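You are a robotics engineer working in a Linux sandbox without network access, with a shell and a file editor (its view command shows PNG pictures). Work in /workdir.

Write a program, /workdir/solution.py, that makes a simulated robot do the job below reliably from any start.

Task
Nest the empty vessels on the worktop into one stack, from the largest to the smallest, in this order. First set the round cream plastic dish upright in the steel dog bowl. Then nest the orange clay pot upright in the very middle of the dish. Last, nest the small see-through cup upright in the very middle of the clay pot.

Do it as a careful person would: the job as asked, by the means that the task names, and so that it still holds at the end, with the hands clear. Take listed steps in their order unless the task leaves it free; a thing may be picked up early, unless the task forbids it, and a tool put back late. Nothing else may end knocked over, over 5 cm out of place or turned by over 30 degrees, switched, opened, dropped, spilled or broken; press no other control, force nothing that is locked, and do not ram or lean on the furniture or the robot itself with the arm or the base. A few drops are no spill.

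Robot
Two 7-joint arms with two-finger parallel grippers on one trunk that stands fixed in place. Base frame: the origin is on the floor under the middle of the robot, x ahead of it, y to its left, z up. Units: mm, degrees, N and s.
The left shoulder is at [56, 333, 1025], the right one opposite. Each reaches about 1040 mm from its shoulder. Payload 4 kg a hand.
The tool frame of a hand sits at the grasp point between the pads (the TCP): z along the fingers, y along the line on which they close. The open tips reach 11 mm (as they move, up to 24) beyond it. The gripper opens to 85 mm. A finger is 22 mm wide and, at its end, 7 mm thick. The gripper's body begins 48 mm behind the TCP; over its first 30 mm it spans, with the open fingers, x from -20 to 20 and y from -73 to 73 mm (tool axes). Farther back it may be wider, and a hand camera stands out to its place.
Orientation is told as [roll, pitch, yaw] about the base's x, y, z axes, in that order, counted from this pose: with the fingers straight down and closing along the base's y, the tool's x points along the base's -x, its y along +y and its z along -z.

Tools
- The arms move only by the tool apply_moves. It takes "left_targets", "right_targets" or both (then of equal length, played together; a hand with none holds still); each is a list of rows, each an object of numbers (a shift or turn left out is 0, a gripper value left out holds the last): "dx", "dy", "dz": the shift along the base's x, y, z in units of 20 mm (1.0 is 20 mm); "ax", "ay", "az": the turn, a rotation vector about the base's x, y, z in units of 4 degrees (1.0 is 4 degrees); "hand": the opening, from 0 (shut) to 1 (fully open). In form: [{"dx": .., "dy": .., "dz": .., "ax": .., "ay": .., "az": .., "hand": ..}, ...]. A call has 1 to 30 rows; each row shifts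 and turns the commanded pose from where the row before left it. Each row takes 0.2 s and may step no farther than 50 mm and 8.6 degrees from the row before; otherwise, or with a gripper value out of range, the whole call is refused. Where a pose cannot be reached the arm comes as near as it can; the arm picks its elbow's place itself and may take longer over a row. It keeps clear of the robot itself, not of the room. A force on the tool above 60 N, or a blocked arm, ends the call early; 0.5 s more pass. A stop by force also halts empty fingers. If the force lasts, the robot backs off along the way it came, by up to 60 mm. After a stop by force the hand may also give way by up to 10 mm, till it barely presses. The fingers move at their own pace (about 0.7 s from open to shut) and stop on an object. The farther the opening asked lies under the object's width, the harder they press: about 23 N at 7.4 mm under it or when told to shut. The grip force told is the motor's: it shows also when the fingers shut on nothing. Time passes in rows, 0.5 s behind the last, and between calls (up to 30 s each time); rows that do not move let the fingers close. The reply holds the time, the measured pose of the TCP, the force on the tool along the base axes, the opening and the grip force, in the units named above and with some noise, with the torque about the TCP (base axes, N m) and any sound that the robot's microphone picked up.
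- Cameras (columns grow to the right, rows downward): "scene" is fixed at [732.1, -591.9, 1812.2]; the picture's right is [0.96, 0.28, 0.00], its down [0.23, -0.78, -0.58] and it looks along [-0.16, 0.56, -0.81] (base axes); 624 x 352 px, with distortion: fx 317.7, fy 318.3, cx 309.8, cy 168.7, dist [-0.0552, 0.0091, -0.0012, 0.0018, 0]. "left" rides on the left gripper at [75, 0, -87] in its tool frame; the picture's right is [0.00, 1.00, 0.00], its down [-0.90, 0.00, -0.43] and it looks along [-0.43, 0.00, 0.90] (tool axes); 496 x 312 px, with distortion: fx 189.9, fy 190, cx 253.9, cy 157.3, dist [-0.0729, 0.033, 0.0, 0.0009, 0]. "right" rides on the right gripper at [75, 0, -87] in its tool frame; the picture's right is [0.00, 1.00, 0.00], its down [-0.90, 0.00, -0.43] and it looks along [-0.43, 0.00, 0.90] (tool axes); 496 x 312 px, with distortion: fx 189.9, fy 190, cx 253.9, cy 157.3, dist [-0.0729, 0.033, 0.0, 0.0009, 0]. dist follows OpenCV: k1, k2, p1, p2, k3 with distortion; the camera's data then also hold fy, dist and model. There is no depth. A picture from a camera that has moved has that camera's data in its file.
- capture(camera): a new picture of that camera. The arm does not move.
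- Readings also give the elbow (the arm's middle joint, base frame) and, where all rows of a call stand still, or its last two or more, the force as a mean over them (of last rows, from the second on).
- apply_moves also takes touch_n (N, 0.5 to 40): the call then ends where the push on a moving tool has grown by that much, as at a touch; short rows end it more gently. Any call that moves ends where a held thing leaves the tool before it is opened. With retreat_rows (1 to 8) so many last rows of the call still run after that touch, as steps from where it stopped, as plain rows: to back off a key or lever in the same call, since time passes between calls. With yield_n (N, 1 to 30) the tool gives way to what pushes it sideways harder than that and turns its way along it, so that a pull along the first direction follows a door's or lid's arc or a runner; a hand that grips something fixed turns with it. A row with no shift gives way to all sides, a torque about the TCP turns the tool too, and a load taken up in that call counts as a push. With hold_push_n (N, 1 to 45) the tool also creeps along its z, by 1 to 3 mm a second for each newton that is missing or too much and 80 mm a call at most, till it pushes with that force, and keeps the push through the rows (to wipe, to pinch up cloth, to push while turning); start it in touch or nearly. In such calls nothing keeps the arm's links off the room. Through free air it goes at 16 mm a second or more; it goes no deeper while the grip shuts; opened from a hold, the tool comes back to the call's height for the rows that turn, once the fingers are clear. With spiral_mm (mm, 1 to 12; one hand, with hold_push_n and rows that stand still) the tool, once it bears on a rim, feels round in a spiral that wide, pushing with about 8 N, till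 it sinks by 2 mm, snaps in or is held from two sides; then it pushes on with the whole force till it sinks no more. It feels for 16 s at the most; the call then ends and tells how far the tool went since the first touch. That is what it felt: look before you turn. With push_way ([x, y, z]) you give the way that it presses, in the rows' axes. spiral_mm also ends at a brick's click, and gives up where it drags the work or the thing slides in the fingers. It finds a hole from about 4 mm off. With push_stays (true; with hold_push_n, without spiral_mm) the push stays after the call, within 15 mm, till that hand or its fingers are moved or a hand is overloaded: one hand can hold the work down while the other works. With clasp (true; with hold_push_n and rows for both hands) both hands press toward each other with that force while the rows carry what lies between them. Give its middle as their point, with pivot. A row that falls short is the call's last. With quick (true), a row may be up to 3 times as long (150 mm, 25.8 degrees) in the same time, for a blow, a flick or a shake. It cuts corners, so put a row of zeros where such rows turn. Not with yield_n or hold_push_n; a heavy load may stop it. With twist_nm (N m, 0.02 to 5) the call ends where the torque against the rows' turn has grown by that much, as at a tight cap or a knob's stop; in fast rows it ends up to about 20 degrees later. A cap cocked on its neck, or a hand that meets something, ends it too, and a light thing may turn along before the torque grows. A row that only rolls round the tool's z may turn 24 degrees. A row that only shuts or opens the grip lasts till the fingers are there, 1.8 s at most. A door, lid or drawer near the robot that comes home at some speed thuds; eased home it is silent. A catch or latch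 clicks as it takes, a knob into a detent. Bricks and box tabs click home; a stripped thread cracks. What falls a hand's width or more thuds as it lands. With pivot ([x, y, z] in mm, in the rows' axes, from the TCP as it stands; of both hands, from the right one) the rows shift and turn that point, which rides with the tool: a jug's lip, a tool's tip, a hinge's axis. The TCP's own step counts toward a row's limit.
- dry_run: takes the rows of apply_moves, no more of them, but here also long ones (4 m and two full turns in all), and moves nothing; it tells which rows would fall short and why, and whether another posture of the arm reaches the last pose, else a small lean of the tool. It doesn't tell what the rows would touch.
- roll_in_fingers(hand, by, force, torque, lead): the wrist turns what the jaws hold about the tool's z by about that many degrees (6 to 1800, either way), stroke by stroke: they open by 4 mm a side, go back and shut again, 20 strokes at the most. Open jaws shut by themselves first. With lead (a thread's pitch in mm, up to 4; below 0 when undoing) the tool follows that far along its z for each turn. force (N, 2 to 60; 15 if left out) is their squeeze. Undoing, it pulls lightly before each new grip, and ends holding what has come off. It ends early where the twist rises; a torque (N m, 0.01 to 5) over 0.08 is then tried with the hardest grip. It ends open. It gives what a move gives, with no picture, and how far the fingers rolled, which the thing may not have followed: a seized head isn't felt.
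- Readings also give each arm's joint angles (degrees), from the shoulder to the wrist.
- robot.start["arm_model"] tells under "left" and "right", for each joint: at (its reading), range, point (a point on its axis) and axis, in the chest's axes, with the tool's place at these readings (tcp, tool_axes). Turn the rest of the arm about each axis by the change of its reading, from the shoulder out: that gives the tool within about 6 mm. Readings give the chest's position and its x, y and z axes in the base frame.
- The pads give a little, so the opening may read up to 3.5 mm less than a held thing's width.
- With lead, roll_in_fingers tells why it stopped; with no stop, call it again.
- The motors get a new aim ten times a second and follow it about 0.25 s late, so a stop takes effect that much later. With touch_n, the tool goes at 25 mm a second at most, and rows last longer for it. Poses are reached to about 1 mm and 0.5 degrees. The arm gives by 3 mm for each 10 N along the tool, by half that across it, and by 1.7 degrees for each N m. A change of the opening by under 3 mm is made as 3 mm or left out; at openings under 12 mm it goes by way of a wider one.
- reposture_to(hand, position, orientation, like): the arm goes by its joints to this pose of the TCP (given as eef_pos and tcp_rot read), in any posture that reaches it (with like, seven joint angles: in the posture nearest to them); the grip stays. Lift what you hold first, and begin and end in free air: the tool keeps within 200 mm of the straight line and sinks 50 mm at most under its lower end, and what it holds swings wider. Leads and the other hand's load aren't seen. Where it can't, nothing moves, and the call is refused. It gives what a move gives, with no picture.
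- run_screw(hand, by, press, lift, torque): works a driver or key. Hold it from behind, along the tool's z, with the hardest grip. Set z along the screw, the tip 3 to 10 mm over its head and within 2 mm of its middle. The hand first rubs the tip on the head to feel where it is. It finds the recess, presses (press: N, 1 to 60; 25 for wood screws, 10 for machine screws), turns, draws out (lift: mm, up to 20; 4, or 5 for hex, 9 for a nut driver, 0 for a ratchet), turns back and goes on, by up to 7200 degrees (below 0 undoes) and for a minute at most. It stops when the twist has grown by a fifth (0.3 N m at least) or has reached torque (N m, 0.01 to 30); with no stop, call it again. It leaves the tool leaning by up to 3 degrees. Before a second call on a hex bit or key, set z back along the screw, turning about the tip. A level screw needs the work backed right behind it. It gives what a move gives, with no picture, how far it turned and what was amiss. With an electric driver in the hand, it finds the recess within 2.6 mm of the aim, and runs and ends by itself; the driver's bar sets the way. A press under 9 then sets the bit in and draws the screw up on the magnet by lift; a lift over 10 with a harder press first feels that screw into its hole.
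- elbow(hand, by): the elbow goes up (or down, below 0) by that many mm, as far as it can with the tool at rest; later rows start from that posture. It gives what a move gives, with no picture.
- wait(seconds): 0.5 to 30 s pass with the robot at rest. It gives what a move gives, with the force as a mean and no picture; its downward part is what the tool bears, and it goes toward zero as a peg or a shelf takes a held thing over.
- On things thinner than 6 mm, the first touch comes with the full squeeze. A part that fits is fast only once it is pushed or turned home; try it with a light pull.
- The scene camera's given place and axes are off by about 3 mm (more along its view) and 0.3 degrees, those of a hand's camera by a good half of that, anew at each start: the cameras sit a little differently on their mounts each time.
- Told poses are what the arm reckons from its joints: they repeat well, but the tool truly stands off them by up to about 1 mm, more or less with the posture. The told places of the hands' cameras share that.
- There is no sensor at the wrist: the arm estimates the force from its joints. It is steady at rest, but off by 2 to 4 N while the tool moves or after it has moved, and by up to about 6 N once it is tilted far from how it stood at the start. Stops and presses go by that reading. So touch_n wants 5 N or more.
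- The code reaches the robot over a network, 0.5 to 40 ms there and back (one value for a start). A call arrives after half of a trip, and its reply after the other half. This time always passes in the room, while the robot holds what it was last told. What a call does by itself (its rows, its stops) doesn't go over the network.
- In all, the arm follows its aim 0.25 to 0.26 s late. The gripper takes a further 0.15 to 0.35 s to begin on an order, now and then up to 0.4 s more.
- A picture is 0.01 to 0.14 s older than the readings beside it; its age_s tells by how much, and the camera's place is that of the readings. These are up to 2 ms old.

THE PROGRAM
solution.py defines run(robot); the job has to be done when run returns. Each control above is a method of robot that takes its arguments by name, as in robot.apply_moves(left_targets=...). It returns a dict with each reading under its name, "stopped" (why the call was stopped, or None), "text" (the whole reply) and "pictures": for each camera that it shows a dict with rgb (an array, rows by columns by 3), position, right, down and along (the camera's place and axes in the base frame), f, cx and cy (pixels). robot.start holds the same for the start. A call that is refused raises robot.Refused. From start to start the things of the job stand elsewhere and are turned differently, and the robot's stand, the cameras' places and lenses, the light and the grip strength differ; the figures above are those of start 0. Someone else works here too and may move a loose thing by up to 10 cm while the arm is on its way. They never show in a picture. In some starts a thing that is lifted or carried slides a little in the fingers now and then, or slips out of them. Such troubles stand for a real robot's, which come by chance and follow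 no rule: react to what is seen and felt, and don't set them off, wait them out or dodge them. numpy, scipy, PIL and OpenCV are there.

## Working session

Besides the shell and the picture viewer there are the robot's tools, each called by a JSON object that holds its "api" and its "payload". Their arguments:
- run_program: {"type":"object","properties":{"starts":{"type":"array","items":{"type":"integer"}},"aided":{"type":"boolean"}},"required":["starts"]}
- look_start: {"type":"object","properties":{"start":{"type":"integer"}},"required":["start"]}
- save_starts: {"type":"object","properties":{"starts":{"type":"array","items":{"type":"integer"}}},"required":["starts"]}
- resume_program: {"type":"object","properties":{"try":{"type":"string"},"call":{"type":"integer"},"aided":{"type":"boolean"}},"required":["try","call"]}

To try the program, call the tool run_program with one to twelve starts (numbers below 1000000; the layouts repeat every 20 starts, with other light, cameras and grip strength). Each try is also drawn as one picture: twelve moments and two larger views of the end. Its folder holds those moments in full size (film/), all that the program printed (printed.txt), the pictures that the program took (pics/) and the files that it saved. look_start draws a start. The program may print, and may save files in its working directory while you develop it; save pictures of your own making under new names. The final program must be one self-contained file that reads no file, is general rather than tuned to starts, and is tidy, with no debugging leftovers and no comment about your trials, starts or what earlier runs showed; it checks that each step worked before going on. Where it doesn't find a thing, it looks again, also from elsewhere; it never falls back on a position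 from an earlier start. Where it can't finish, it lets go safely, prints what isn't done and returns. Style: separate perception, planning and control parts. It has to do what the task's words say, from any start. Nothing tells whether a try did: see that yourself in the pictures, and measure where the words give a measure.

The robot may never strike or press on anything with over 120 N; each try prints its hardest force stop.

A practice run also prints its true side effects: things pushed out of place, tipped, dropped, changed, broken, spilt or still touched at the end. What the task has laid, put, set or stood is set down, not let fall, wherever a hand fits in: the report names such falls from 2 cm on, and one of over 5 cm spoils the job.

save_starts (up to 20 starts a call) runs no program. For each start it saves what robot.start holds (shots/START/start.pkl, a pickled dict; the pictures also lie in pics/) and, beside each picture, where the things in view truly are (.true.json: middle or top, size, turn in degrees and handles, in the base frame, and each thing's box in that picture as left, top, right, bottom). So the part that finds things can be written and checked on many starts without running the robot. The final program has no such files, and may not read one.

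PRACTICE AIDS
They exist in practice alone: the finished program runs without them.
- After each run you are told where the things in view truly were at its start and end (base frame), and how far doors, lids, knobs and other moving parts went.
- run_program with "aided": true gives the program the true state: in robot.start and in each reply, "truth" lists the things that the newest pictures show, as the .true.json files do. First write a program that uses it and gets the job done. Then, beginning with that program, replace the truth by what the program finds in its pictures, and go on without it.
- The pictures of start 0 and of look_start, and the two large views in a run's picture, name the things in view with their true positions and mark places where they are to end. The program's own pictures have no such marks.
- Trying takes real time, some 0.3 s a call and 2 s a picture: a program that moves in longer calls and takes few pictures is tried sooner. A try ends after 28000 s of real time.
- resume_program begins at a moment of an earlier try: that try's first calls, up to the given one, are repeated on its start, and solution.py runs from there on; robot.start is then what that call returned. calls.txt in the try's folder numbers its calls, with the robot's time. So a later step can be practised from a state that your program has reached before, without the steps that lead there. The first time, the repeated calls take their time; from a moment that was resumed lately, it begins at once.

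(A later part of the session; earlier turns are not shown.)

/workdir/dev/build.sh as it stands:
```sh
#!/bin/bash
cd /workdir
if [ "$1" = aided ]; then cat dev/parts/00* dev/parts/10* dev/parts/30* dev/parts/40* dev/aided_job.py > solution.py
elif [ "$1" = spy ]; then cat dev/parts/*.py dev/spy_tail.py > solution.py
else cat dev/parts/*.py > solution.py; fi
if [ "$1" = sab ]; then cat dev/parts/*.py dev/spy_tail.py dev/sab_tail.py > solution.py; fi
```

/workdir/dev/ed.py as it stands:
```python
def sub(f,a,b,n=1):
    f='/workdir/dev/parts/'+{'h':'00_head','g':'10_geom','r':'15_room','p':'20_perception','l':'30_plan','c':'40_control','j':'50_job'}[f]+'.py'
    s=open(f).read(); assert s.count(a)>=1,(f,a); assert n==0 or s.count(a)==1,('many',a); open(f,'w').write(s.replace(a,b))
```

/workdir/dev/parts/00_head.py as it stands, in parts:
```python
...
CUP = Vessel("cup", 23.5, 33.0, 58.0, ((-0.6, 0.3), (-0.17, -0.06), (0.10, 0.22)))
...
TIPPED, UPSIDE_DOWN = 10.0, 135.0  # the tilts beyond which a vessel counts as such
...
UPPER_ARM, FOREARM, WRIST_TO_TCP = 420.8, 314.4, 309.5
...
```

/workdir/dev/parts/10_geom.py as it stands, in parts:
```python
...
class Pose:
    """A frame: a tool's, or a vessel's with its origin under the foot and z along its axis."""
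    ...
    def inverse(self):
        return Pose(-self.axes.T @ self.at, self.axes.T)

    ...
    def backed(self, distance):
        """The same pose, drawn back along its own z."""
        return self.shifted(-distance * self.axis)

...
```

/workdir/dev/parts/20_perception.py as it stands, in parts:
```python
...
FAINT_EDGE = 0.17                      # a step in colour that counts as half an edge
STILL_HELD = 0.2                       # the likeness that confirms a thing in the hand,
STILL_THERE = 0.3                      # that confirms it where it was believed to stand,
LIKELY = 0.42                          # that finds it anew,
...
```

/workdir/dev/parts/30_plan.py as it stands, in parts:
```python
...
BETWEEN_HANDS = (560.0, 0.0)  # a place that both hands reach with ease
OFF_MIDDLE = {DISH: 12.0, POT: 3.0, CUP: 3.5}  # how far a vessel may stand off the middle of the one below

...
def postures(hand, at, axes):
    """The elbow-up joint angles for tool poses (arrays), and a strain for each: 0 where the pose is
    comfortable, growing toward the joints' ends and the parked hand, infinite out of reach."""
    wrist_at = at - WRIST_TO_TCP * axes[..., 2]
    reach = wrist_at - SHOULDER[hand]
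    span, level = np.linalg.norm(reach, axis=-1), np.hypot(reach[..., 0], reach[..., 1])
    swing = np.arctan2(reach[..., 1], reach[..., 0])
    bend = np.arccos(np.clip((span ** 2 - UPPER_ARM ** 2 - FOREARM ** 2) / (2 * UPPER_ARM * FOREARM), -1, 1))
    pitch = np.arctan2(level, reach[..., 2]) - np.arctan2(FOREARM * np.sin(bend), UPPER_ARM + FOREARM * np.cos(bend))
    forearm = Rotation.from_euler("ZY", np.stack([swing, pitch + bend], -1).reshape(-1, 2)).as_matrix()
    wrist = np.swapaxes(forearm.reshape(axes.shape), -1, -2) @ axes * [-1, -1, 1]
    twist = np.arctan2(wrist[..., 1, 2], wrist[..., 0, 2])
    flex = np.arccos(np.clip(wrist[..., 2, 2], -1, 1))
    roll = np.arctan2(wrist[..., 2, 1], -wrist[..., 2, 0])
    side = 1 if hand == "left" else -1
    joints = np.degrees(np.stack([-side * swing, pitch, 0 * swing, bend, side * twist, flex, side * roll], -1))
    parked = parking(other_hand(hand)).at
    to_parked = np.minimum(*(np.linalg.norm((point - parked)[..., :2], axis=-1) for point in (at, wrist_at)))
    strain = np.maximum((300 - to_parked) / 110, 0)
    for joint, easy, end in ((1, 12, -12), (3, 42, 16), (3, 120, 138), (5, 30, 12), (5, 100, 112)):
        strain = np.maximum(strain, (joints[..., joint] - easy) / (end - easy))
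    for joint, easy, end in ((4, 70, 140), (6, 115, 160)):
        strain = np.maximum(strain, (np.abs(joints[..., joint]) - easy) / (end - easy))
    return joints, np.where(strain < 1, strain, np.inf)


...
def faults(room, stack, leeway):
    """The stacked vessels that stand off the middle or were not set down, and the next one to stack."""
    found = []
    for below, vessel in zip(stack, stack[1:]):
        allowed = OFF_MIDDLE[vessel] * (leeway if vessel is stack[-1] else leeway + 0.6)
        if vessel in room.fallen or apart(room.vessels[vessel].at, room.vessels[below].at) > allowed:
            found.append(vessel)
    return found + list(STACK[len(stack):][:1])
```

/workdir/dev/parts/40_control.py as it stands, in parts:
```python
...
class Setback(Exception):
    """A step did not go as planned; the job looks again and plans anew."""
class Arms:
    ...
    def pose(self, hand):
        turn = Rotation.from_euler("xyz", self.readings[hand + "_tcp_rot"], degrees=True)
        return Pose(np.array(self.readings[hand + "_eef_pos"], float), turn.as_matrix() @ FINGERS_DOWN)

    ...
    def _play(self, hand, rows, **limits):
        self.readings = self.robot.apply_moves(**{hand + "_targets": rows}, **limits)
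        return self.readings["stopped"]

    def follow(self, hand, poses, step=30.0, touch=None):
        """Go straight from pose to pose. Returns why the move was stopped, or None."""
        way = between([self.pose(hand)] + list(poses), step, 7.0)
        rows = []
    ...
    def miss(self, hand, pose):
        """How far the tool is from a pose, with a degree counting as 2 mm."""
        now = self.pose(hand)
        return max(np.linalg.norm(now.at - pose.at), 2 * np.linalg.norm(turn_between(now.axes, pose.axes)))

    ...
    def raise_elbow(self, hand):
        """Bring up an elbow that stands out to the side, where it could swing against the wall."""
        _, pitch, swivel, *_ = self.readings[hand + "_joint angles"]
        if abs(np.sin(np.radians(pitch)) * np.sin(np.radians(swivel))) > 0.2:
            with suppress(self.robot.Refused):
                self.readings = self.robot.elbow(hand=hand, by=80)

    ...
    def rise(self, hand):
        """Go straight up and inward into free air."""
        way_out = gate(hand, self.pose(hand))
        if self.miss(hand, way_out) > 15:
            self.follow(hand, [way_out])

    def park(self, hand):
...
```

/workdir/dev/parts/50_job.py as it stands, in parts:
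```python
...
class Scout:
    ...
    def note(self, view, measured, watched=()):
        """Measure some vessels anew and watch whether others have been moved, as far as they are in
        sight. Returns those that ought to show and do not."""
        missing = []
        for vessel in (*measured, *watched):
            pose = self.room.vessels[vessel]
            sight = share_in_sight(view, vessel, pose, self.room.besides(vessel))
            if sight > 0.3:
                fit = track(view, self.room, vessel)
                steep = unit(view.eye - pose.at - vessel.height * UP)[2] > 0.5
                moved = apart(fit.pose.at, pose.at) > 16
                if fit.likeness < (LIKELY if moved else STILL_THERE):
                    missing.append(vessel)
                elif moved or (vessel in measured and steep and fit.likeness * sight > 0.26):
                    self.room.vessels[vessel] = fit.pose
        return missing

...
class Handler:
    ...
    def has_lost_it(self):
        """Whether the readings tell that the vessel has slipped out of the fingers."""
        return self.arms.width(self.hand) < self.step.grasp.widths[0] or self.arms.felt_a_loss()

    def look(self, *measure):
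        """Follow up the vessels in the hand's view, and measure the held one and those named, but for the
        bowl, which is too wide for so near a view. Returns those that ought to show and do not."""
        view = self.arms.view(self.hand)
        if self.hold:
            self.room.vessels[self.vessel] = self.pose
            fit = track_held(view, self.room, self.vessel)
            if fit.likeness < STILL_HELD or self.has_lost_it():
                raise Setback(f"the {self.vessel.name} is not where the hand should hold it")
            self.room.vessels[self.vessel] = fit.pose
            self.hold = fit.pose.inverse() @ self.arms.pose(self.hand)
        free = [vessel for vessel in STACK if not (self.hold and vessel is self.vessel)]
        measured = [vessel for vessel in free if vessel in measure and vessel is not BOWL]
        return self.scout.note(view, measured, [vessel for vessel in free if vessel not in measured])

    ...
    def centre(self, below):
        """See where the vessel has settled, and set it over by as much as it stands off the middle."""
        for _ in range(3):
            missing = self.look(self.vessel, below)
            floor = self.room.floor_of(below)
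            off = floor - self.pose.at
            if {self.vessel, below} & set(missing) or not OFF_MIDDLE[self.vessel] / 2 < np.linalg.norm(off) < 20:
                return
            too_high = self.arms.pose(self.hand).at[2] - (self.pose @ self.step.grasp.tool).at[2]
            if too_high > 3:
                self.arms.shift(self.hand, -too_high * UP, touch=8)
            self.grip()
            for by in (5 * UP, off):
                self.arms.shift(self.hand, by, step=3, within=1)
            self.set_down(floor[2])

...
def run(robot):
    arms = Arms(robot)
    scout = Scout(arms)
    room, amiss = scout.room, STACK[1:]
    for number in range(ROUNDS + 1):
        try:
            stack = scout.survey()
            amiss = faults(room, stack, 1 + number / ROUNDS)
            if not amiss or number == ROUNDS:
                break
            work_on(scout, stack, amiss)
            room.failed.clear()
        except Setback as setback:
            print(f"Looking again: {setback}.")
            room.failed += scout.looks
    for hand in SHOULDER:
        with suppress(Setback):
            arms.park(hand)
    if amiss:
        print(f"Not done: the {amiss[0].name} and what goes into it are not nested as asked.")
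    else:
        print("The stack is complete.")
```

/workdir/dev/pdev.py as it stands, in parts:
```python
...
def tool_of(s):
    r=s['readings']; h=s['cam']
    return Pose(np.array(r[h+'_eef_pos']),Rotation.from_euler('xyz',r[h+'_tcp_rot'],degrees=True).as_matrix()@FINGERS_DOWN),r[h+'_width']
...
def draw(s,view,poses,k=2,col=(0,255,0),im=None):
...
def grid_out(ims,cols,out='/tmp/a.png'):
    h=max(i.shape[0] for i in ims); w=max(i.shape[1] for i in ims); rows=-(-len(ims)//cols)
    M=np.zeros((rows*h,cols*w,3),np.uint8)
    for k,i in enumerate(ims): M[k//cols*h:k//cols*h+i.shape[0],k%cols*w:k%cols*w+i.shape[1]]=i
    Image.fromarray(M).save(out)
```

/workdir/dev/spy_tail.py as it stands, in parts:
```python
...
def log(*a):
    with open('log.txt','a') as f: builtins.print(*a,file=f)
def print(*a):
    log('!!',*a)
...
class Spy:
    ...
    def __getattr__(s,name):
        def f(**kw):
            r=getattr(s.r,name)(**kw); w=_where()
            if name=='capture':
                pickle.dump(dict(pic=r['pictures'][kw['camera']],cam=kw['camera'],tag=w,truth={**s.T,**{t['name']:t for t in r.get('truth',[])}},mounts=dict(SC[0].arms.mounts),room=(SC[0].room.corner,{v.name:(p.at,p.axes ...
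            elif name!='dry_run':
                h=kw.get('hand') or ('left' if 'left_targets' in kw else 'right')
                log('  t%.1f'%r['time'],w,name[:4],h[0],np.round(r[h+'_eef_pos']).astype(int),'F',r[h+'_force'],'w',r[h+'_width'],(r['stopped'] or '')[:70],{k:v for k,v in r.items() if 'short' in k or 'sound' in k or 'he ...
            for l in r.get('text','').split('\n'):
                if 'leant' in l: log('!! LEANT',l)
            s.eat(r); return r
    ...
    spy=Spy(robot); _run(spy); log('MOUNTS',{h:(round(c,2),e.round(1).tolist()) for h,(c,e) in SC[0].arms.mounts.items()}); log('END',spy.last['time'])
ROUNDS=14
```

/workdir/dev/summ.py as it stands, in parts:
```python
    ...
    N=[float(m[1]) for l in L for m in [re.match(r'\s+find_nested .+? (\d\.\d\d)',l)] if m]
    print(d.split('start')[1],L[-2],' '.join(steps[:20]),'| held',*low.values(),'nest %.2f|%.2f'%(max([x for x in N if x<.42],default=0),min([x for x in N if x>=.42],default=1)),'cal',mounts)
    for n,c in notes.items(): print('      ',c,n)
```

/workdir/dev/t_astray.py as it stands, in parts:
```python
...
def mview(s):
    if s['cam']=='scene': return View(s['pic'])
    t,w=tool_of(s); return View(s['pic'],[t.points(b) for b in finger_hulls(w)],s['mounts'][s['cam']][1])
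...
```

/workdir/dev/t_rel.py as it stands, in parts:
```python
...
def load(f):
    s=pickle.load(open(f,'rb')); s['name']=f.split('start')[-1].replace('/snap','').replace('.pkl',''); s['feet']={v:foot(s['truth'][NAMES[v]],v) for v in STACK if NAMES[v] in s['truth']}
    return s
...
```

```bash
cd /workdir/dev; cat > t3.py <<'EOF'
from t_astray import *
R=[]
for f in sorted(glob.glob('../runs/01[6-9]_*/snap_*_left_*.pkl')+glob.glob('../runs/02*/snap_*_left_*.pkl')):
    s=pickle.load(open(f,'rb')); r=s['readings']; t,w=tool_of(s); c=s['room'][0]
    if c[0]==750 and c[1]==270: continue
    J=postures('left',t.at,t.axes)[0]; E=np.array(r['left_elbow']); W=t.backed(WRIST_TO_TCP).at
    R.append((E[1],c[1]+275-E[1],f.split('runs/')[1][:34],J.round(),np.round(r['left_joint angles']),W.round()))
R.sort(key=lambda r:-r[0]); seen=set()
for r in R:
    if r[2][:11] in seen: continue
    seen.add(r[2][:11]); print('%.0f %.0f'%r[:2],*r[2:])
    if len(seen)>7: break
s=load('../runs/021_start68/snap_096_left_reach_in.pkl'); room=load('../runs/021_start68/snap_097_left_reach_in.pkl')['room'][1]
ims=[draw(x,mview(x),{CUP:Pose(*room['cup'])},k=1.5) for x in (load('../runs/021_start68/snap_095_left_reach_in.pkl'),s)]; grid_out(ims,2)
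EOF
python3 t3.py; grep -n "t35[0-9]\.\|t36[0-9]\." ../runs/021_start67/log.txt | cut -c1-110 | tail -7
```

```text
366 184 020_start62/snap_027_left_reach_in [-10.  23.   0.  76. -22.  90. 113.] [-11.  23.  -2.  76. -22.  90. 113.] [ 530.  410. 1362.]
332 260 021_start71/snap_004_left_look_clo [ 1. 39. -0. 47.  0. 73. -0.] [ 1. 39.  1. 47. -1. 73.  0.] [ 637.  325. 1378.]
329 170 017_start55/snap_042_left_come_ove [   1.   16.   -0.   69.    5.  104. -151.] [   3.   16.    3.   69.    4.  104. -150.] [ 490.  320. 1456.]
328 226 016_start42/snap_003_left_come_ove [ 6. 16. -0. 75.  2. 67. -6.] [ 4. 16. -3. 75.  3. 68. -7.] [ 487.  286. 1426.]
326 228 021_start70/snap_004_left_come_ove [ 6. 16. -0. 71.  1. 83. -6.] [ 4. 16. -2. 71.  1. 83. -6.] [ 489.  288. 1445.]
326 226 016_start46/snap_003_left_come_ove [ 5. 16. -0. 71.  1. 83. -5.] [ 5. 16.  0. 71.  1. 83. -5.] [ 490.  294. 1445.]
326 232 020_start64/snap_003_left_come_ove [ 6. 16. -0. 71.  1. 83. -6.] [ 5. 16. -1. 71.  1. 83. -6.] [ 489.  288. 1445.]
326 225 020_start66/snap_003_left_come_ove [ 6. 16. -0. 71.  1. 83. -6.] [ 5. 16. -1. 71.  1. 83. -6.] [ 489.  289. 1445.]
293:  t352.2 carry appl l [554   3 967] F [0.9, -0.7, -2.5] w 71.6  
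295:  t354.3 sink appl l [553   3 944] F [0.6, -0.6, -0.1] w 71.6  
297:  t355.6  appl l [553   3 943] F [-0.1, -1.0, -1.4] w 84.7  
298:  t356.7 back_out appl l [594  79 971] F [1.2, -1.0, -1.8] w 85.3  
299:  t358.1 survey appl l [ 516   77 1025] F [1.1, -0.8, -0.3] w 84.7 stopped in row 5 (left hand): the arm w
301:  t359.4 survey elbo l [ 516   77 1024] F [0.8, -0.7, 0.2] w 84.7  
302:  t366.4 survey repo l [ 337  369 1281] F [-0.5, -0.8, -0.1] w 85.3  
```

View /tmp/a.png

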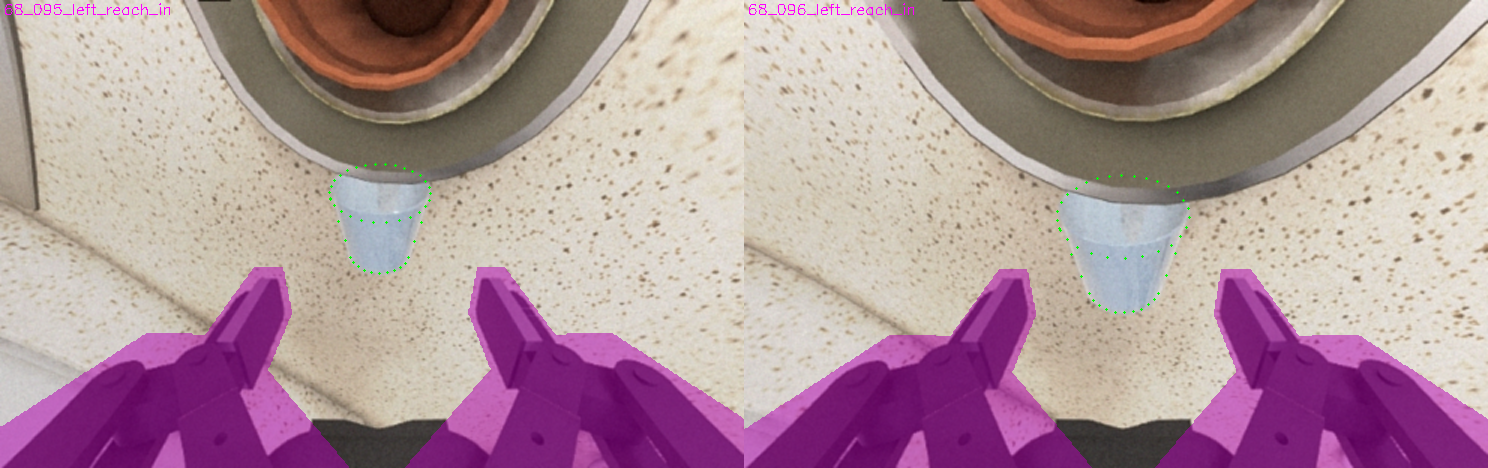

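```bash
cd /workdir/dev; cat > e8.py <<'EOF'
from ed import sub
sub('p','''STILL_HELD = 0.2                       # the likeness that confirms a thing in the hand,
''','''STILL_HELD = 0.2                       # the likeness that confirms a thing in the hand or on its side,
''')
sub('j','''                if fit.likeness < (LIKELY if moved else STILL_THERE):
''','''                if fit.likeness < (LIKELY if moved else STILL_THERE if pose.tilt < TIPPED else STILL_HELD):
''')
sub('j','''            if fit.likeness < STILL_HELD or self.has_lost_it():
                raise Setback(f"the {self.vessel.name} is not where the hand should hold it")
            self.room.vessels[self.vessel] = fit.pose
            self.hold = fit.pose.inverse() @ self.arms.pose(self.hand)
''','''            if self.has_lost_it() or (fit.likeness < STILL_HELD and fit.pose.tilt < TIPPED):
                raise Setback(f"the {self.vessel.name} is not where the hand should hold it")
            if fit.likeness > STILL_HELD:
                self.room.vessels[self.vessel] = fit.pose
                self.hold = fit.pose.inverse() @ self.arms.pose(self.hand)
''')
sub('l','''    comfortable, growing toward the joints' ends and the parked hand, infinite out of reach."""''',
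'''    comfortable, growing toward the joints' ends, the parked hand and the wall, infinite out of reach."""''')
sub('l','''    for joint, easy, end in ((1, 12, -12),''','''    if hand == "left":  # fingers that point away from the side wall bring the elbow toward it
        strain = np.maximum(strain, (-axes[..., 1, 2] - 0.55) / 0.25)
    for joint, easy, end in ((1, 12, -12),''')
sub('c','''        if self.miss(hand, way_out) > 15:
''','''        if self.miss(hand, way_out) > 15:
            self.raise_elbow(hand)
''')
sub('c','''        self.readings = self.robot.apply_moves(**{hand + "_targets": rows}, **limits)
        return self.readings["stopped"]
''','''        try:
            self.readings = self.robot.apply_moves(**{hand + "_targets": rows}, **limits)
        except self.robot.Refused as refusal:
            raise Setback(f"a move of the {hand} hand was refused: {refusal}") from refusal
        return self.readings["stopped"]
''')
sub('l','POT: 3.0, CUP: 3.5}','POT: 2.6, CUP: 3.5}')
sub('l','''        allowed = OFF_MIDDLE[vessel] * (leeway if vessel is stack[-1] else leeway + 0.6)
''','''        allowed = OFF_MIDDLE[vessel] * leeway * (1 if vessel is stack[-1] else 1.35)
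''')
sub('j','''faults(room, stack, 1 + number / ROUNDS)''','''faults(room, stack, leeway=max(1, 2 * number / ROUNDS))''')
sub('j','not OFF_MIDDLE[self.vessel] / 2 < np','not 0.6 * OFF_MIDDLE[self.vessel] < np')
s=open('spy_tail.py').read().replace('ROUNDS=14\n','')
s=s.replace("'w',r[h+'_width'],","'w',r[h+'_width'],'E%.0f'%r['left_elbow'][1] if h=='left' else '',")
open('spy_tail.py','w').write(s)
s=open('summ.py').read()
s=s.replace("'cal',mounts)","'cal',mounts,'elb',max([int(m) for l in L for m in re.findall(r' E(\\d+)',l)],default=0),'off',*[round(float(np.hypot(*(T[a][0]-T[b][0])[:2])),1) for a,b in (('soaking dish','dog bowl'),('clay pot','soaking dish'),('dosing cup','clay pot')) if a in T and b in T])")
open('summ.py','w').write(s)
EOF
python3 e8.py; sed -i 's/^SAB=.*/SAB=(DISH,POT,CUP); LO=0.2; ROUNDS=20/' sab_tail.py; python3 tplan.py | grep -c "NONE\|NOREDO"; python3 tright.py 2:lie 3:lie 2:dish | tr ']' '\n' | grep -c NONE; ./build.sh spy
python3 - <<'EOF'
import re
L=open('../runs/021_start68/log.txt').read().split('\n'); k=[i for i,l in enumerate(L) if 'SABOTAGE cup' in l][0]
j=next(i for i in range(k,len(L)) if 'scene survey' in L[i]); t=[l for l in L[:j] if l.startswith('  t')][-1].split()[0][1:]
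print([l.strip() for l in open('../runs/021_start68/calls.txt') if f' {t} s' in l])
EOF
```

```text
0
1
['219 431.7 s reposture_to']
```

{"api": "run_program", "payload": {"starts": [73,74,75,76,77,78,79,80,81,82], "aided": true}}

```text
start 73: the program ran to its end; ended at 401 s after 207 calls; force stops 0; side effects: none; picture: runs/022_start73/film.png
truly, at the start (base frame, mm): soaking dish middle [795.0, 225.0, 934.0], turned -90.0 degrees; dog bowl middle [559.0, -307.0, 937.0], turned -121.0 degrees; clay pot middle [464.0, 168.0, 950.0], turned 26.0 degrees; dosing cup middle [686.0, 14.0, 939.0], turned 0.0 degrees; washer programme dial middle [405.0, -156.0, 809.0], turned to 0.0 degrees (shut 0.0, open 315.0); washer delay key middle [403.0, -50.0, 790.0], slid to -0.0 (shut 0.0, open 2.0); washer extra rinse key middle [403.0, -2.0, 790.0], slid to -0.0 (shut 0.0, open 2.0); washer spin key middle [403.0, 41.0, 790.0], slid to -0.0 (shut 0.0, open 2.0); washer temperature key middle [403.0, 76.0, 790.0], slid to -0.0 (shut 0.0, open 2.0); washer start key middle [404.0, -246.0, 796.0], slid to -0.0 (shut 0.0, open 2.0)
truly, at the end (base frame, mm): soaking dish middle [563.0, -317.0, 938.0], turned -126.0 degrees; dog bowl middle [559.0, -307.0, 937.0], turned -121.0 degrees; clay pot middle [561.0, -317.0, 958.0], turned 35.0 degrees; dosing cup middle [560.0, -317.0, 951.0], turned 2.0 degrees
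truly, parts that move: washer programme dial turns from 0 (shut) to 315 (open) degrees: 0 at the start, 0 to 0 on the way, 0 at the end; washer delay key slides from 0 (shut) to 2 (open) mm: -0 at the start, -0 to -0 on the way, -0 at the end; washer extra rinse key slides from 0 (shut) to 2 (open) mm: -0 at the start, -0 to -0 on the way, -0 at the end; washer spin key slides from 0 (shut) to 2 (open) mm: -0 at the start, -0 to -0 on the way, -0 at the end; washer temperature key slides from 0 (shut) to 2 (open) mm: -0 at the start, -0 to -0 on the way, -0 at the end; washer start key slides from 0 (shut) to 2 (open) mm: -0 at the start, -0 to -0 on the way, -0 at the end; black iron heat dial turns from 0 (shut) to 240 (open) degrees: 0 at the start, 0 to 0 on the way, 0 at the end; soap drawer slides from 0 (shut) to 190 (open) mm: 0 at the start, 0 to 0 on the way, 0 at the end

start 74: the program ran to its end; ended at 398 s after 219 calls; force stops 0; side effects: none; picture: runs/022_start74/film.png
truly, at the start (base frame, mm): soaking dish middle [745.0, 225.0, 934.0], turned -90.0 degrees; dog bowl middle [423.0, -175.0, 937.0], turned 89.0 degrees; clay pot middle [400.0, 25.0, 950.0], turned 151.0 degrees; dosing cup middle [577.0, 65.0, 939.0], turned -30.0 degrees; washer programme dial middle [355.0, -156.0, 809.0], turned to 0.0 degrees (shut 0.0, open 315.0); washer delay key middle [353.0, -50.0, 790.0], slid to -0.0 (shut 0.0, open 2.0); iron plug middle [624.0, 252.0, 925.0], turned -140.0 degrees; washer extra rinse key middle [353.0, -2.0, 790.0], slid to -0.0 (shut 0.0, open 2.0); washer temperature key middle [353.0, 76.0, 790.0], slid to -0.0 (shut 0.0, open 2.0); soap drawer middle [432.0, 207.0, 790.0], slid to 0.0 (shut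 0.0, open 190.0); washer spin key middle [353.0, 41.0, 790.0], slid to -0.0 (shut 0.0, open 2.0); washer start key middle [354.0, -246.0, 796.0], slid to -0.0 (shut 0.0, open 2.0); iron cord middle [707.0, 277.0, 991.0]
truly, at the end (base frame, mm): soaking dish middle [425.0, -176.0, 938.0], turned -74.0 degrees; dog bowl middle [423.0, -175.0, 937.0], turned 89.0 degrees; clay pot middle [427.0, -175.0, 958.0], turned 165.0 degrees; dosing cup middle [427.0, -175.0, 951.0], turned -31.0 degrees
truly, parts that move: washer programme dial turns from 0 (shut) to 315 (open) degrees: 0 at the start, 0 to 0 on the way, 0 at the end; washer delay key slides from 0 (shut) to 2 (open) mm: -0 at the start, -0 to -0 on the way, -0 at the end; washer extra rinse key slides from 0 (shut) to 2 (open) mm: -0 at the start, -0 to -0 on the way, -0 at the end; washer temperature key slides from 0 (shut) to 2 (open) mm: -0 at the start, -0 to -0 on the way, -0 at the end; soap drawer slides from 0 (shut) to 190 (open) mm: 0 at the start, 0 to 0 on the way, 0 at the end; washer spin key slides from 0 (shut) to 2 (open) mm: -0 at the start, -0 to -0 on the way, -0 at the end; washer start key slides from 0 (shut) to 2 (open) mm: -0 at the start, -0 to -0 on the way, -0 at the end; black iron heat dial turns from 0 (shut) to 240 (open) degrees: 0 at the start, 0 to 0 on the way, 0 at the end

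start 75: the program ran to its end; ended at 365 s after 184 calls; force stops 0; side effects: none; picture: runs/022_start75/film.png
truly, at the start (base frame, mm): soaking dish middle [695.0, 225.0, 934.0], turned -90.0 degrees; dog bowl middle [536.0, -227.0, 937.0], turned -41.0 degrees; clay pot middle [500.0, 84.0, 950.0], turned 112.0 degrees; dosing cup middle [677.0, 15.0, 939.0], turned -161.0 degrees; iron plug middle [574.0, 251.0, 925.0], turned -140.0 degrees; washer programme dial middle [305.0, -156.0, 809.0], turned to 0.0 degrees (shut 0.0, open 315.0); iron cord middle [657.0, 276.0, 991.0]; soap drawer middle [382.0, 207.0, 790.0], slid to 0.0 (shut 0.0, open 190.0); washer delay key middle [303.0, -50.0, 790.0], slid to -0.0 (shut 0.0, open 2.0); washer temperature key middle [303.0, 76.0, 790.0], slid to -0.0 (shut 0.0, open 2.0); washer start key middle [304.0, -246.0, 796.0], slid to -0.0 (shut 0.0, open 2.0); washer extra rinse key middle [303.0, -2.0, 790.0], slid to -0.0 (shut 0.0, open 2.0); washer spin key middle [303.0, 41.0, 790.0], slid to -0.0 (shut 0.0, open 2.0)
truly, at the end (base frame, mm): soaking dish middle [535.0, -228.0, 938.0], turned -90.0 degrees; dog bowl middle [536.0, -227.0, 937.0], turned -41.0 degrees; clay pot middle [536.0, -228.0, 958.0], turned 113.0 degrees; dosing cup middle [536.0, -228.0, 951.0], turned -168.0 degrees; iron cord middle [657.0, 276.0, 991.0]; iron plug middle [574.0, 251.0, 925.0], turned -140.0 degrees
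truly, parts that move: washer programme dial turns from 0 (shut) to 315 (open) degrees: 0 at the start, 0 to 0 on the way, 0 at the end; soap drawer slides from 0 (shut) to 190 (open) mm: 0 at the start, 0 to 0 on the way, 0 at the end; washer delay key slides from 0 (shut) to 2 (open) mm: -0 at the start, -0 to -0 on the way, -0 at the end; washer temperature key slides from 0 (shut) to 2 (open) mm: -0 at the start, -0 to -0 on the way, -0 at the end; washer start key slides from 0 (shut) to 2 (open) mm: -0 at the start, -0 to -0 on the way, -0 at the end; washer extra rinse key slides from 0 (shut) to 2 (open) mm: -0 at the start, -0 to -0 on the way, -0 at the end; washer spin key slides from 0 (shut) to 2 (open) mm: -0 at the start, -0 to -0 on the way, -0 at the end; black iron heat dial turns from 0 (shut) to 240 (open) degrees: 0 at the start, 0 to 0 on the way, 0 at the end

start 76: the program ran to its end; ended at 274 s after 143 calls; force stops 0; side effects: none; picture: runs/022_start76/film.png
truly, at the start (base frame, mm): soaking dish middle [745.0, 225.0, 934.0], turned -90.0 degrees; dog bowl middle [575.0, -218.0, 937.0], turned 75.0 degrees; clay pot middle [398.0, 24.0, 950.0], turned 86.0 degrees; dosing cup middle [638.0, 102.0, 939.0], turned 81.0 degrees; iron plug middle [624.0, 251.0, 925.0], turned -140.0 degrees; iron cord middle [707.0, 276.0, 991.0]; washer programme dial middle [355.0, -156.0, 809.0], turned to 0.0 degrees (shut 0.0, open 315.0); soap drawer middle [432.0, 207.0, 790.0], slid to 0.0 (shut 0.0, open 190.0); washer delay key middle [353.0, -50.0, 790.0], slid to -0.0 (shut 0.0, open 2.0); washer start key middle [354.0, -246.0, 796.0], slid to -0.0 (shut 0.0, open 2.0); washer extra rinse key middle [353.0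, -2.0, 790.0], slid to -0.0 (shut 0.0, open 2.0); washer spin key middle [353.0, 41.0, 790.0], slid to -0.0 (shut 0.0, open 2.0); washer temperature key middle [353.0, 76.0, 790.0], slid to -0.0 (shut 0.0, open 2.0)
truly, at the end (base frame, mm): soaking dish middle [576.0, -219.0, 938.0], turned -62.0 degrees; dog bowl middle [575.0, -218.0, 937.0], turned 75.0 degrees; clay pot middle [576.0, -218.0, 958.0], turned 81.0 degrees; dosing cup middle [576.0, -218.0, 951.0], turned 88.0 degrees
truly, parts that move: washer programme dial turns from 0 (shut) to 315 (open) degrees: 0 at the start, 0 to 0 on the way, 0 at the end; soap drawer slides from 0 (shut) to 190 (open) mm: 0 at the start, 0 to 0 on the way, 0 at the end; washer delay key slides from 0 (shut) to 2 (open) mm: -0 at the start, -0 to -0 on the way, -0 at the end; washer start key slides from 0 (shut) to 2 (open) mm: -0 at the start, -0 to -0 on the way, -0 at the end; washer extra rinse key slides from 0 (shut) to 2 (open) mm: -0 at the start, -0 to -0 on the way, -0 at the end; washer spin key slides from 0 (shut) to 2 (open) mm: -0 at the start, -0 to -0 on the way, -0 at the end; washer temperature key slides from 0 (shut) to 2 (open) mm: -0 at the start, -0 to -0 on the way, -0 at the end; black iron heat dial turns from 0 (shut) to 240 (open) degrees: 0 at the start, 0 to 0 on the way, 0 at the end

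start 77: the program ran to its end; ended at 298 s after 160 calls; force stops 0; side effects: none; picture: runs/022_start77/film.png
truly, at the start (base frame, mm): soaking dish middle [745.0, 225.0, 934.0], turned -90.0 degrees; dog bowl middle [673.0, -217.0, 937.0], turned 116.0 degrees; clay pot middle [459.0, 196.0, 950.0], turned 84.0 degrees; dosing cup middle [521.0, 51.0, 939.0], turned -171.0 degrees; iron plug middle [624.0, 251.0, 925.0], turned -140.0 degrees; iron cord middle [707.0, 276.0, 991.0]; washer programme dial middle [355.0, -156.0, 809.0], turned to 0.0 degrees (shut 0.0, open 315.0); soap drawer middle [432.0, 207.0, 790.0], slid to 0.0 (shut 0.0, open 190.0); washer delay key middle [353.0, -50.0, 790.0], slid to -0.0 (shut 0.0, open 2.0); washer extra rinse key middle [353.0, -2.0, 790.0], slid to -0.0 (shut 0.0, open 2.0); washer spin key middle [353.0, 41.0, 790.0], slid to -0.0 (shut 0.0, open 2.0); washer temperature key middle [353.0, 76.0, 790.0], slid to -0.0 (shut 0.0, open 2.0); washer start key middle [354.0, -246.0, 796.0], slid to -0.0 (shut 0.0, open 2.0)
truly, at the end (base frame, mm): soaking dish middle [670.0, -217.0, 938.0], turned -80.0 degrees; dog bowl middle [673.0, -217.0, 937.0], turned 116.0 degrees; clay pot middle [669.0, -217.0, 958.0], turned 97.0 degrees; dosing cup middle [669.0, -217.0, 951.0], turned -175.0 degrees
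truly, parts that move: washer programme dial turns from 0 (shut) to 315 (open) degrees: 0 at the start, 0 to 0 on the way, 0 at the end; soap drawer slides from 0 (shut) to 190 (open) mm: 0 at the start, 0 to 0 on the way, 0 at the end; washer delay key slides from 0 (shut) to 2 (open) mm: -0 at the start, -0 to -0 on the way, -0 at the end; washer extra rinse key slides from 0 (shut) to 2 (open) mm: -0 at the start, -0 to -0 on the way, -0 at the end; washer spin key slides from 0 (shut) to 2 (open) mm: -0 at the start, -0 to -0 on the way, -0 at the end; washer temperature key slides from 0 (shut) to 2 (open) mm: -0 at the start, -0 to -0 on the way, -0 at the end; washer start key slides from 0 (shut) to 2 (open) mm: -0 at the start, -0 to -0 on the way, -0 at the end; washer spur switch turns from -10 (shut) to 10 (open) degrees: 10 at the start, 10 to 10 on the way, 10 at the end

start 78: the program ran to its end; ended at 325 s after 159 calls; force stops 0; side effects: none; picture: runs/022_start78/film.png
truly, at the start (base frame, mm): soaking dish middle [695.0, 275.0, 934.0], turned -90.0 degrees; dog bowl middle [401.0, -258.0, 937.0], turned 153.0 degrees; clay pot middle [439.0, 17.0, 950.0], turned 17.0 degrees; dosing cup middle [591.0, 61.0, 939.0], turned -122.0 degrees; washer programme dial middle [305.0, -106.0, 809.0], turned to 0.0 degrees (shut 0.0, open 315.0); washer start key middle [304.0, -196.0, 796.0], slid to -0.0 (shut 0.0, open 2.0); iron plug middle [574.0, 301.0, 925.0], turned -140.0 degrees; washer delay key middle [303.0, 0.0, 790.0], slid to -0.0 (shut 0.0, open 2.0); iron cord middle [657.0, 326.0, 991.0]; washer temperature key middle [303.0, 126.0, 790.0], slid to -0.0 (shut 0.0, open 2.0); washer spin key middle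 [303.0, 91.0, 790.0], slid to -0.0 (shut 0.0, open 2.0); soap drawer middle [382.0, 257.0, 790.0], slid to 0.0 (shut 0.0, open 190.0); washer extra rinse key middle [303.0, 48.0, 790.0], slid to -0.0 (shut 0.0, open 2.0)
truly, at the end (base frame, mm): soaking dish middle [401.0, -257.0, 938.0], turned -65.0 degrees; dog bowl middle [401.0, -258.0, 937.0], turned 153.0 degrees; clay pot middle [400.0, -256.0, 958.0], turned 20.0 degrees; dosing cup middle [400.0, -256.0, 951.0], turned -119.0 degrees; iron cord middle [657.0, 326.0, 991.0]; iron plug middle [574.0, 301.0, 925.0], turned -140.0 degrees
truly, parts that move: washer programme dial turns from 0 (shut) to 315 (open) degrees: 0 at the start, 0 to 0 on the way, 0 at the end; washer start key slides from 0 (shut) to 2 (open) mm: -0 at the start, -0 to -0 on the way, -0 at the end; washer delay key slides from 0 (shut) to 2 (open) mm: -0 at the start, -0 to -0 on the way, -0 at the end; washer temperature key slides from 0 (shut) to 2 (open) mm: -0 at the start, -0 to -0 on the way, -0 at the end; washer spin key slides from 0 (shut) to 2 (open) mm: -0 at the start, -0 to -0 on the way, -0 at the end; soap drawer slides from 0 (shut) to 190 (open) mm: 0 at the start, 0 to 0 on the way, 0 at the end; washer extra rinse key slides from 0 (shut) to 2 (open) mm: -0 at the start, -0 to -0 on the way, -0 at the end; black iron heat dial turns from 0 (shut) to 240 (open) degrees: 0 at the start, 0 to 0 on the way, 0 at the end

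start 79: the program ran to its end; ended at 319 s after 171 calls; force stops 0; side effects: none; picture: runs/022_start79/film.png
truly, at the start (base frame, mm): soaking dish middle [695.0, 275.0, 934.0], turned -90.0 degrees; dog bowl middle [630.0, -279.0, 937.0], turned -154.0 degrees; clay pot middle [348.0, 88.0, 950.0], turned -33.0 degrees; dosing cup middle [663.0, 57.0, 939.0], turned -46.0 degrees; iron plug middle [574.0, 301.0, 925.0], turned -140.0 degrees; iron cord middle [657.0, 326.0, 991.0]; washer programme dial middle [305.0, -106.0, 809.0], turned to 0.0 degrees (shut 0.0, open 315.0); soap drawer middle [382.0, 257.0, 790.0], slid to 0.0 (shut 0.0, open 190.0); black iron heat dial middle [759.0, 403.0, 1030.0], turned to 0.0 degrees (shut 0.0, open 240.0); bleach cap middle [818.0, 312.0, 1178.0], turned -66.0 degrees
truly, at the end (base frame, mm): soaking dish middle [628.0, -279.0, 938.0], turned -95.0 degrees; dog bowl middle [630.0, -279.0, 937.0], turned -154.0 degrees; clay pot middle [627.0, -279.0, 958.0], turned -44.0 degrees; dosing cup middle [627.0, -280.0, 951.0], turned -39.0 degrees; iron cord middle [657.0, 326.0, 991.0]; iron plug middle [574.0, 301.0, 925.0], turned -140.0 degrees
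truly, parts that move: washer programme dial turns from 0 (shut) to 315 (open) degrees: 0 at the start, 0 to 0 on the way, 0 at the end; soap drawer slides from 0 (shut) to 190 (open) mm: 0 at the start, 0 to 0 on the way, 0 at the end; black iron heat dial turns from 0 (shut) to 240 (open) degrees: 0 at the start, 0 to 0 on the way, 0 at the end; washer spur switch turns from -10 (shut) to 10 (open) degrees: 10 at the start, 10 to 10 on the way, 10 at the end; washer spin key slides from 0 (shut) to 2 (open) mm: -0 at the start, -0 to -0 on the way, -0 at the end; washer extra rinse key slides from 0 (shut) to 2 (open) mm: -0 at the start, -0 to -0 on the way, -0 at the end; washer temperature key slides from 0 (shut) to 2 (open) mm: -0 at the start, -0 to -0 on the way, -0 at the end; washer delay key slides from 0 (shut) to 2 (open) mm: -0 at the start, -0 to -0 on the way, -0 at the end

start 80: the program ran to its end; ended at 318 s after 172 calls; force stops 0; side effects: none; picture: runs/022_start80/film.png
truly, at the start (base frame, mm): soaking dish middle [795.0, 275.0, 934.0], turned -90.0 degrees; dog bowl middle [654.0, -279.0, 937.0], turned 101.0 degrees; clay pot middle [501.0, 206.0, 950.0], turned 62.0 degrees; dosing cup middle [619.0, 22.0, 939.0], turned -47.0 degrees; washer programme dial middle [405.0, -106.0, 809.0], turned to 0.0 degrees (shut 0.0, open 315.0); washer delay key middle [403.0, 0.0, 790.0], slid to -0.0 (shut 0.0, open 2.0); washer extra rinse key middle [403.0, 48.0, 790.0], slid to -0.0 (shut 0.0, open 2.0); washer start key middle [404.0, -196.0, 796.0], slid to -0.0 (shut 0.0, open 2.0)
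truly, at the end (base frame, mm): soaking dish middle [654.0, -277.0, 938.0], turned -94.0 degrees; dog bowl middle [654.0, -279.0, 937.0], turned 101.0 degrees; clay pot middle [654.0, -279.0, 958.0], turned 53.0 degrees; dosing cup middle [654.0, -280.0, 951.0], turned -44.0 degrees
truly, parts that move: washer programme dial turns from 0 (shut) to 315 (open) degrees: 0 at the start, 0 to 0 on the way, 0 at the end; washer delay key slides from 0 (shut) to 2 (open) mm: -0 at the start, -0 to -0 on the way, -0 at the end; washer extra rinse key slides from 0 (shut) to 2 (open) mm: -0 at the start, -0 to -0 on the way, -0 at the end; washer start key slides from 0 (shut) to 2 (open) mm: -0 at the start, -0 to -0 on the way, -0 at the end; black iron heat dial turns from 0 (shut) to 240 (open) degrees: 0 at the start, 0 to 0 on the way, 0 at the end; soap drawer slides from 0 (shut) to 190 (open) mm: 0 at the start, 0 to 0 on the way, 0 at the end; left tiled wall socket switch turns from -10 (shut) to 10 (open) degrees: -10 at the start, -10 to -10 on the way, -10 at the end; right tiled wall socket switch turns from -10 (shut) to 10 (open) degrees: -10 at the start, -10 to -10 on the way, -10 at the end

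start 81: the program ran to its end; ended at 301 s after 155 calls; force stops 0; side effects: none; picture: runs/022_start81/film.png
truly, at the start (base frame, mm): soaking dish middle [695.0, 225.0, 934.0], turned -90.0 degrees; dog bowl middle [415.0, -250.0, 937.0], turned -57.0 degrees; clay pot middle [353.0, 55.0, 950.0], turned 37.0 degrees; dosing cup middle [661.0, -206.0, 939.0], turned -176.0 degrees; iron plug middle [574.0, 252.0, 925.0], turned -140.0 degrees; washer programme dial middle [305.0, -156.0, 809.0], turned to 0.0 degrees (shut 0.0, open 315.0); iron cord middle [657.0, 277.0, 991.0]; soap drawer middle [382.0, 207.0, 790.0], slid to 0.0 (shut 0.0, open 190.0); washer temperature key middle [303.0, 76.0, 790.0], slid to -0.0 (shut 0.0, open 2.0); washer delay key middle [303.0, -50.0, 790.0], slid to -0.0 (shut 0.0, open 2.0); washer start key middle [304.0, -246.0, 796.0], slid to -0.0 (shut 0.0, open 2.0); washer spin key middle [303.0, 41.0, 790.0], slid to -0.0 (shut 0.0, open 2.0); washer extra rinse key middle [303.0, -2.0, 790.0], slid to -0.0 (shut 0.0, open 2.0)
truly, at the end (base frame, mm): soaking dish middle [417.0, -250.0, 938.0], turned -83.0 degrees; dog bowl middle [415.0, -250.0, 937.0], turned -57.0 degrees; clay pot middle [418.0, -249.0, 958.0], turned 42.0 degrees; dosing cup middle [418.0, -249.0, 951.0], turned -176.0 degrees; iron cord middle [657.0, 276.0, 991.0]; iron plug middle [574.0, 252.0, 925.0], turned -140.0 degrees
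truly, parts that move: washer programme dial turns from 0 (shut) to 315 (open) degrees: 0 at the start, 0 to 0 on the way, 0 at the end; soap drawer slides from 0 (shut) to 190 (open) mm: 0 at the start, 0 to 0 on the way, 0 at the end; washer temperature key slides from 0 (shut) to 2 (open) mm: -0 at the start, -0 to -0 on the way, -0 at the end; washer delay key slides from 0 (shut) to 2 (open) mm: -0 at the start, -0 to -0 on the way, -0 at the end; washer start key slides from 0 (shut) to 2 (open) mm: -0 at the start, -0 to -0 on the way, -0 at the end; washer spin key slides from 0 (shut) to 2 (open) mm: -0 at the start, -0 to -0 on the way, -0 at the end; washer extra rinse key slides from 0 (shut) to 2 (open) mm: -0 at the start, -0 to -0 on the way, -0 at the end; black iron heat dial turns from 0 (shut) to 240 (open) degrees: 0 at the start, 0 to 0 on the way, 0 at the end

start 82: the program ran to its end; ended at 351 s after 178 calls; force stops 0; side effects: none; picture: runs/022_start82/film.png
truly, at the start (base frame, mm): soaking dish middle [795.0, 275.0, 934.0], turned -90.0 degrees; dog bowl middle [497.0, -232.0, 937.0], turned -100.0 degrees; clay pot middle [506.0, 159.0, 950.0], turned 168.0 degrees; dosing cup middle [700.0, 54.0, 939.0], turned 87.0 degrees; washer programme dial middle [405.0, -106.0, 809.0], turned to 0.0 degrees (shut 0.0, open 315.0); washer delay key middle [403.0, 0.0, 790.0], slid to -0.0 (shut 0.0, open 2.0); washer extra rinse key middle [403.0, 48.0, 790.0], slid to -0.0 (shut 0.0, open 2.0); iron plug middle [674.0, 301.0, 925.0], turned -140.0 degrees; washer start key middle [404.0, -196.0, 796.0], slid to -0.0 (shut 0.0, open 2.0); soap drawer middle [482.0, 257.0, 790.0], slid to 0.0 (shut 0.0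, open 190.0); washer spin key middle [403.0, 91.0, 790.0], slid to -0.0 (shut 0.0, open 2.0); washer temperature key middle [403.0, 126.0, 790.0], slid to -0.0 (shut 0.0, open 2.0); iron cord middle [757.0, 326.0, 991.0]
truly, at the end (base frame, mm): soaking dish middle [496.0, -234.0, 938.0], turned -84.0 degrees; dog bowl middle [497.0, -232.0, 937.0], turned -100.0 degrees; clay pot middle [497.0, -232.0, 958.0], turned 169.0 degrees; dosing cup middle [497.0, -232.0, 951.0], turned 97.0 degrees
truly, parts that move: washer programme dial turns from 0 (shut) to 315 (open) degrees: 0 at the start, 0 to 0 on the way, 0 at the end; washer delay key slides from 0 (shut) to 2 (open) mm: -0 at the start, -0 to -0 on the way, -0 at the end; washer extra rinse key slides from 0 (shut) to 2 (open) mm: -0 at the start, -0 to -0 on the way, -0 at the end; washer start key slides from 0 (shut) to 2 (open) mm: -0 at the start, -0 to -0 on the way, -0 at the end; soap drawer slides from 0 (shut) to 190 (open) mm: 0 at the start, 0 to 0 on the way, 0 at the end; washer spin key slides from 0 (shut) to 2 (open) mm: -0 at the start, -0 to -0 on the way, -0 at the end; washer temperature key slides from 0 (shut) to 2 (open) mm: -0 at the start, -0 to -0 on the way, -0 at the end; black iron heat dial turns from 0 (shut) to 240 (open) degrees: 0 at the start, 0 to 0 on the way, 0 at the end
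```

```bash
cd /workdir/dev; python3 summ.py 022 | cut -c1-150
```

```text
73 END 401.0 dr Dl ! Dl Pr ! Pr++ Cr | held 0.3 0.53 0.58 nest 0.20|0.67 cal 0.61 0.56 elb 332 off 10.4 1.4 1.4
       1 the left hand did not arrive: stopped in row 3 (left hand): the held thing left the tool; the commanded pose is 
       1 the clay pot or something near it has been moved.
74 END 398.0 dr Dl Pr Cl Car Pr Cr | held 0.48 0.62 0.36 nest 0.21|0.66 cal 0.58 0.55 elb 332 off 2.8 1.4 1.4
75 END 364.9 dr dl Dr Pr Cr | held 0.47 0.65 0.57 nest 0.22|0.69 cal 0.5 0.55 elb 333 off 1.0 0.0 0.0
76 END 273.9 dr Dr Pr Cr | held 0.53 0.61 0.61 nest 0.22|0.69 cal 0.55 0.63 elb 335 off 1.4 1.0 0.0
77 END 297.7 dr Dr Pr++ Cr | held 0.47 0.52 0.41 nest 0.19|0.59 cal 0.56 0.55 elb 333 off 2.0 1.0 1.0
78 END 324.7 dr ! dr Dl Pr Cr | held 0.5 0.65 0.49 nest 0.19|0.63 cal 0.62 0.58 elb 331 off 1.0 1.0 1.0
       1 the dish is not at the fingers.
79 END 318.8 dr Dr Pr ! Pr Cr | held 0.5 0.35 0.51 nest 0.19|0.59 cal 0.51 0.56 elb 331 off 1.0 1.0 1.0
       1 the right hand did not arrive: stopped in row 3 (right hand): the held thing left the tool; the commanded pose i
80 END 318.5 dl Dr Pr++ Cr | held 0.41 0.64 0.41 nest 0.19|0.66 cal 0.59 0.56 elb 333 off 2.0 1.4 1.4
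81 END 300.7 dr Dl Pr ! Pr Cr | held 0.53 0.65 0.31 nest 0.20|0.66 cal 0.58 0.54 elb 333 off 2.0 1.4 0.0
       1 the clay pot or something near it has been moved.
82 END 350.5 dl Dal Dl Pr Cr | held 0.44 0.59 0.44 nest 0.21|0.57 cal 0.6 0.46 elb 364 off 1.4 1.4 0.0
```

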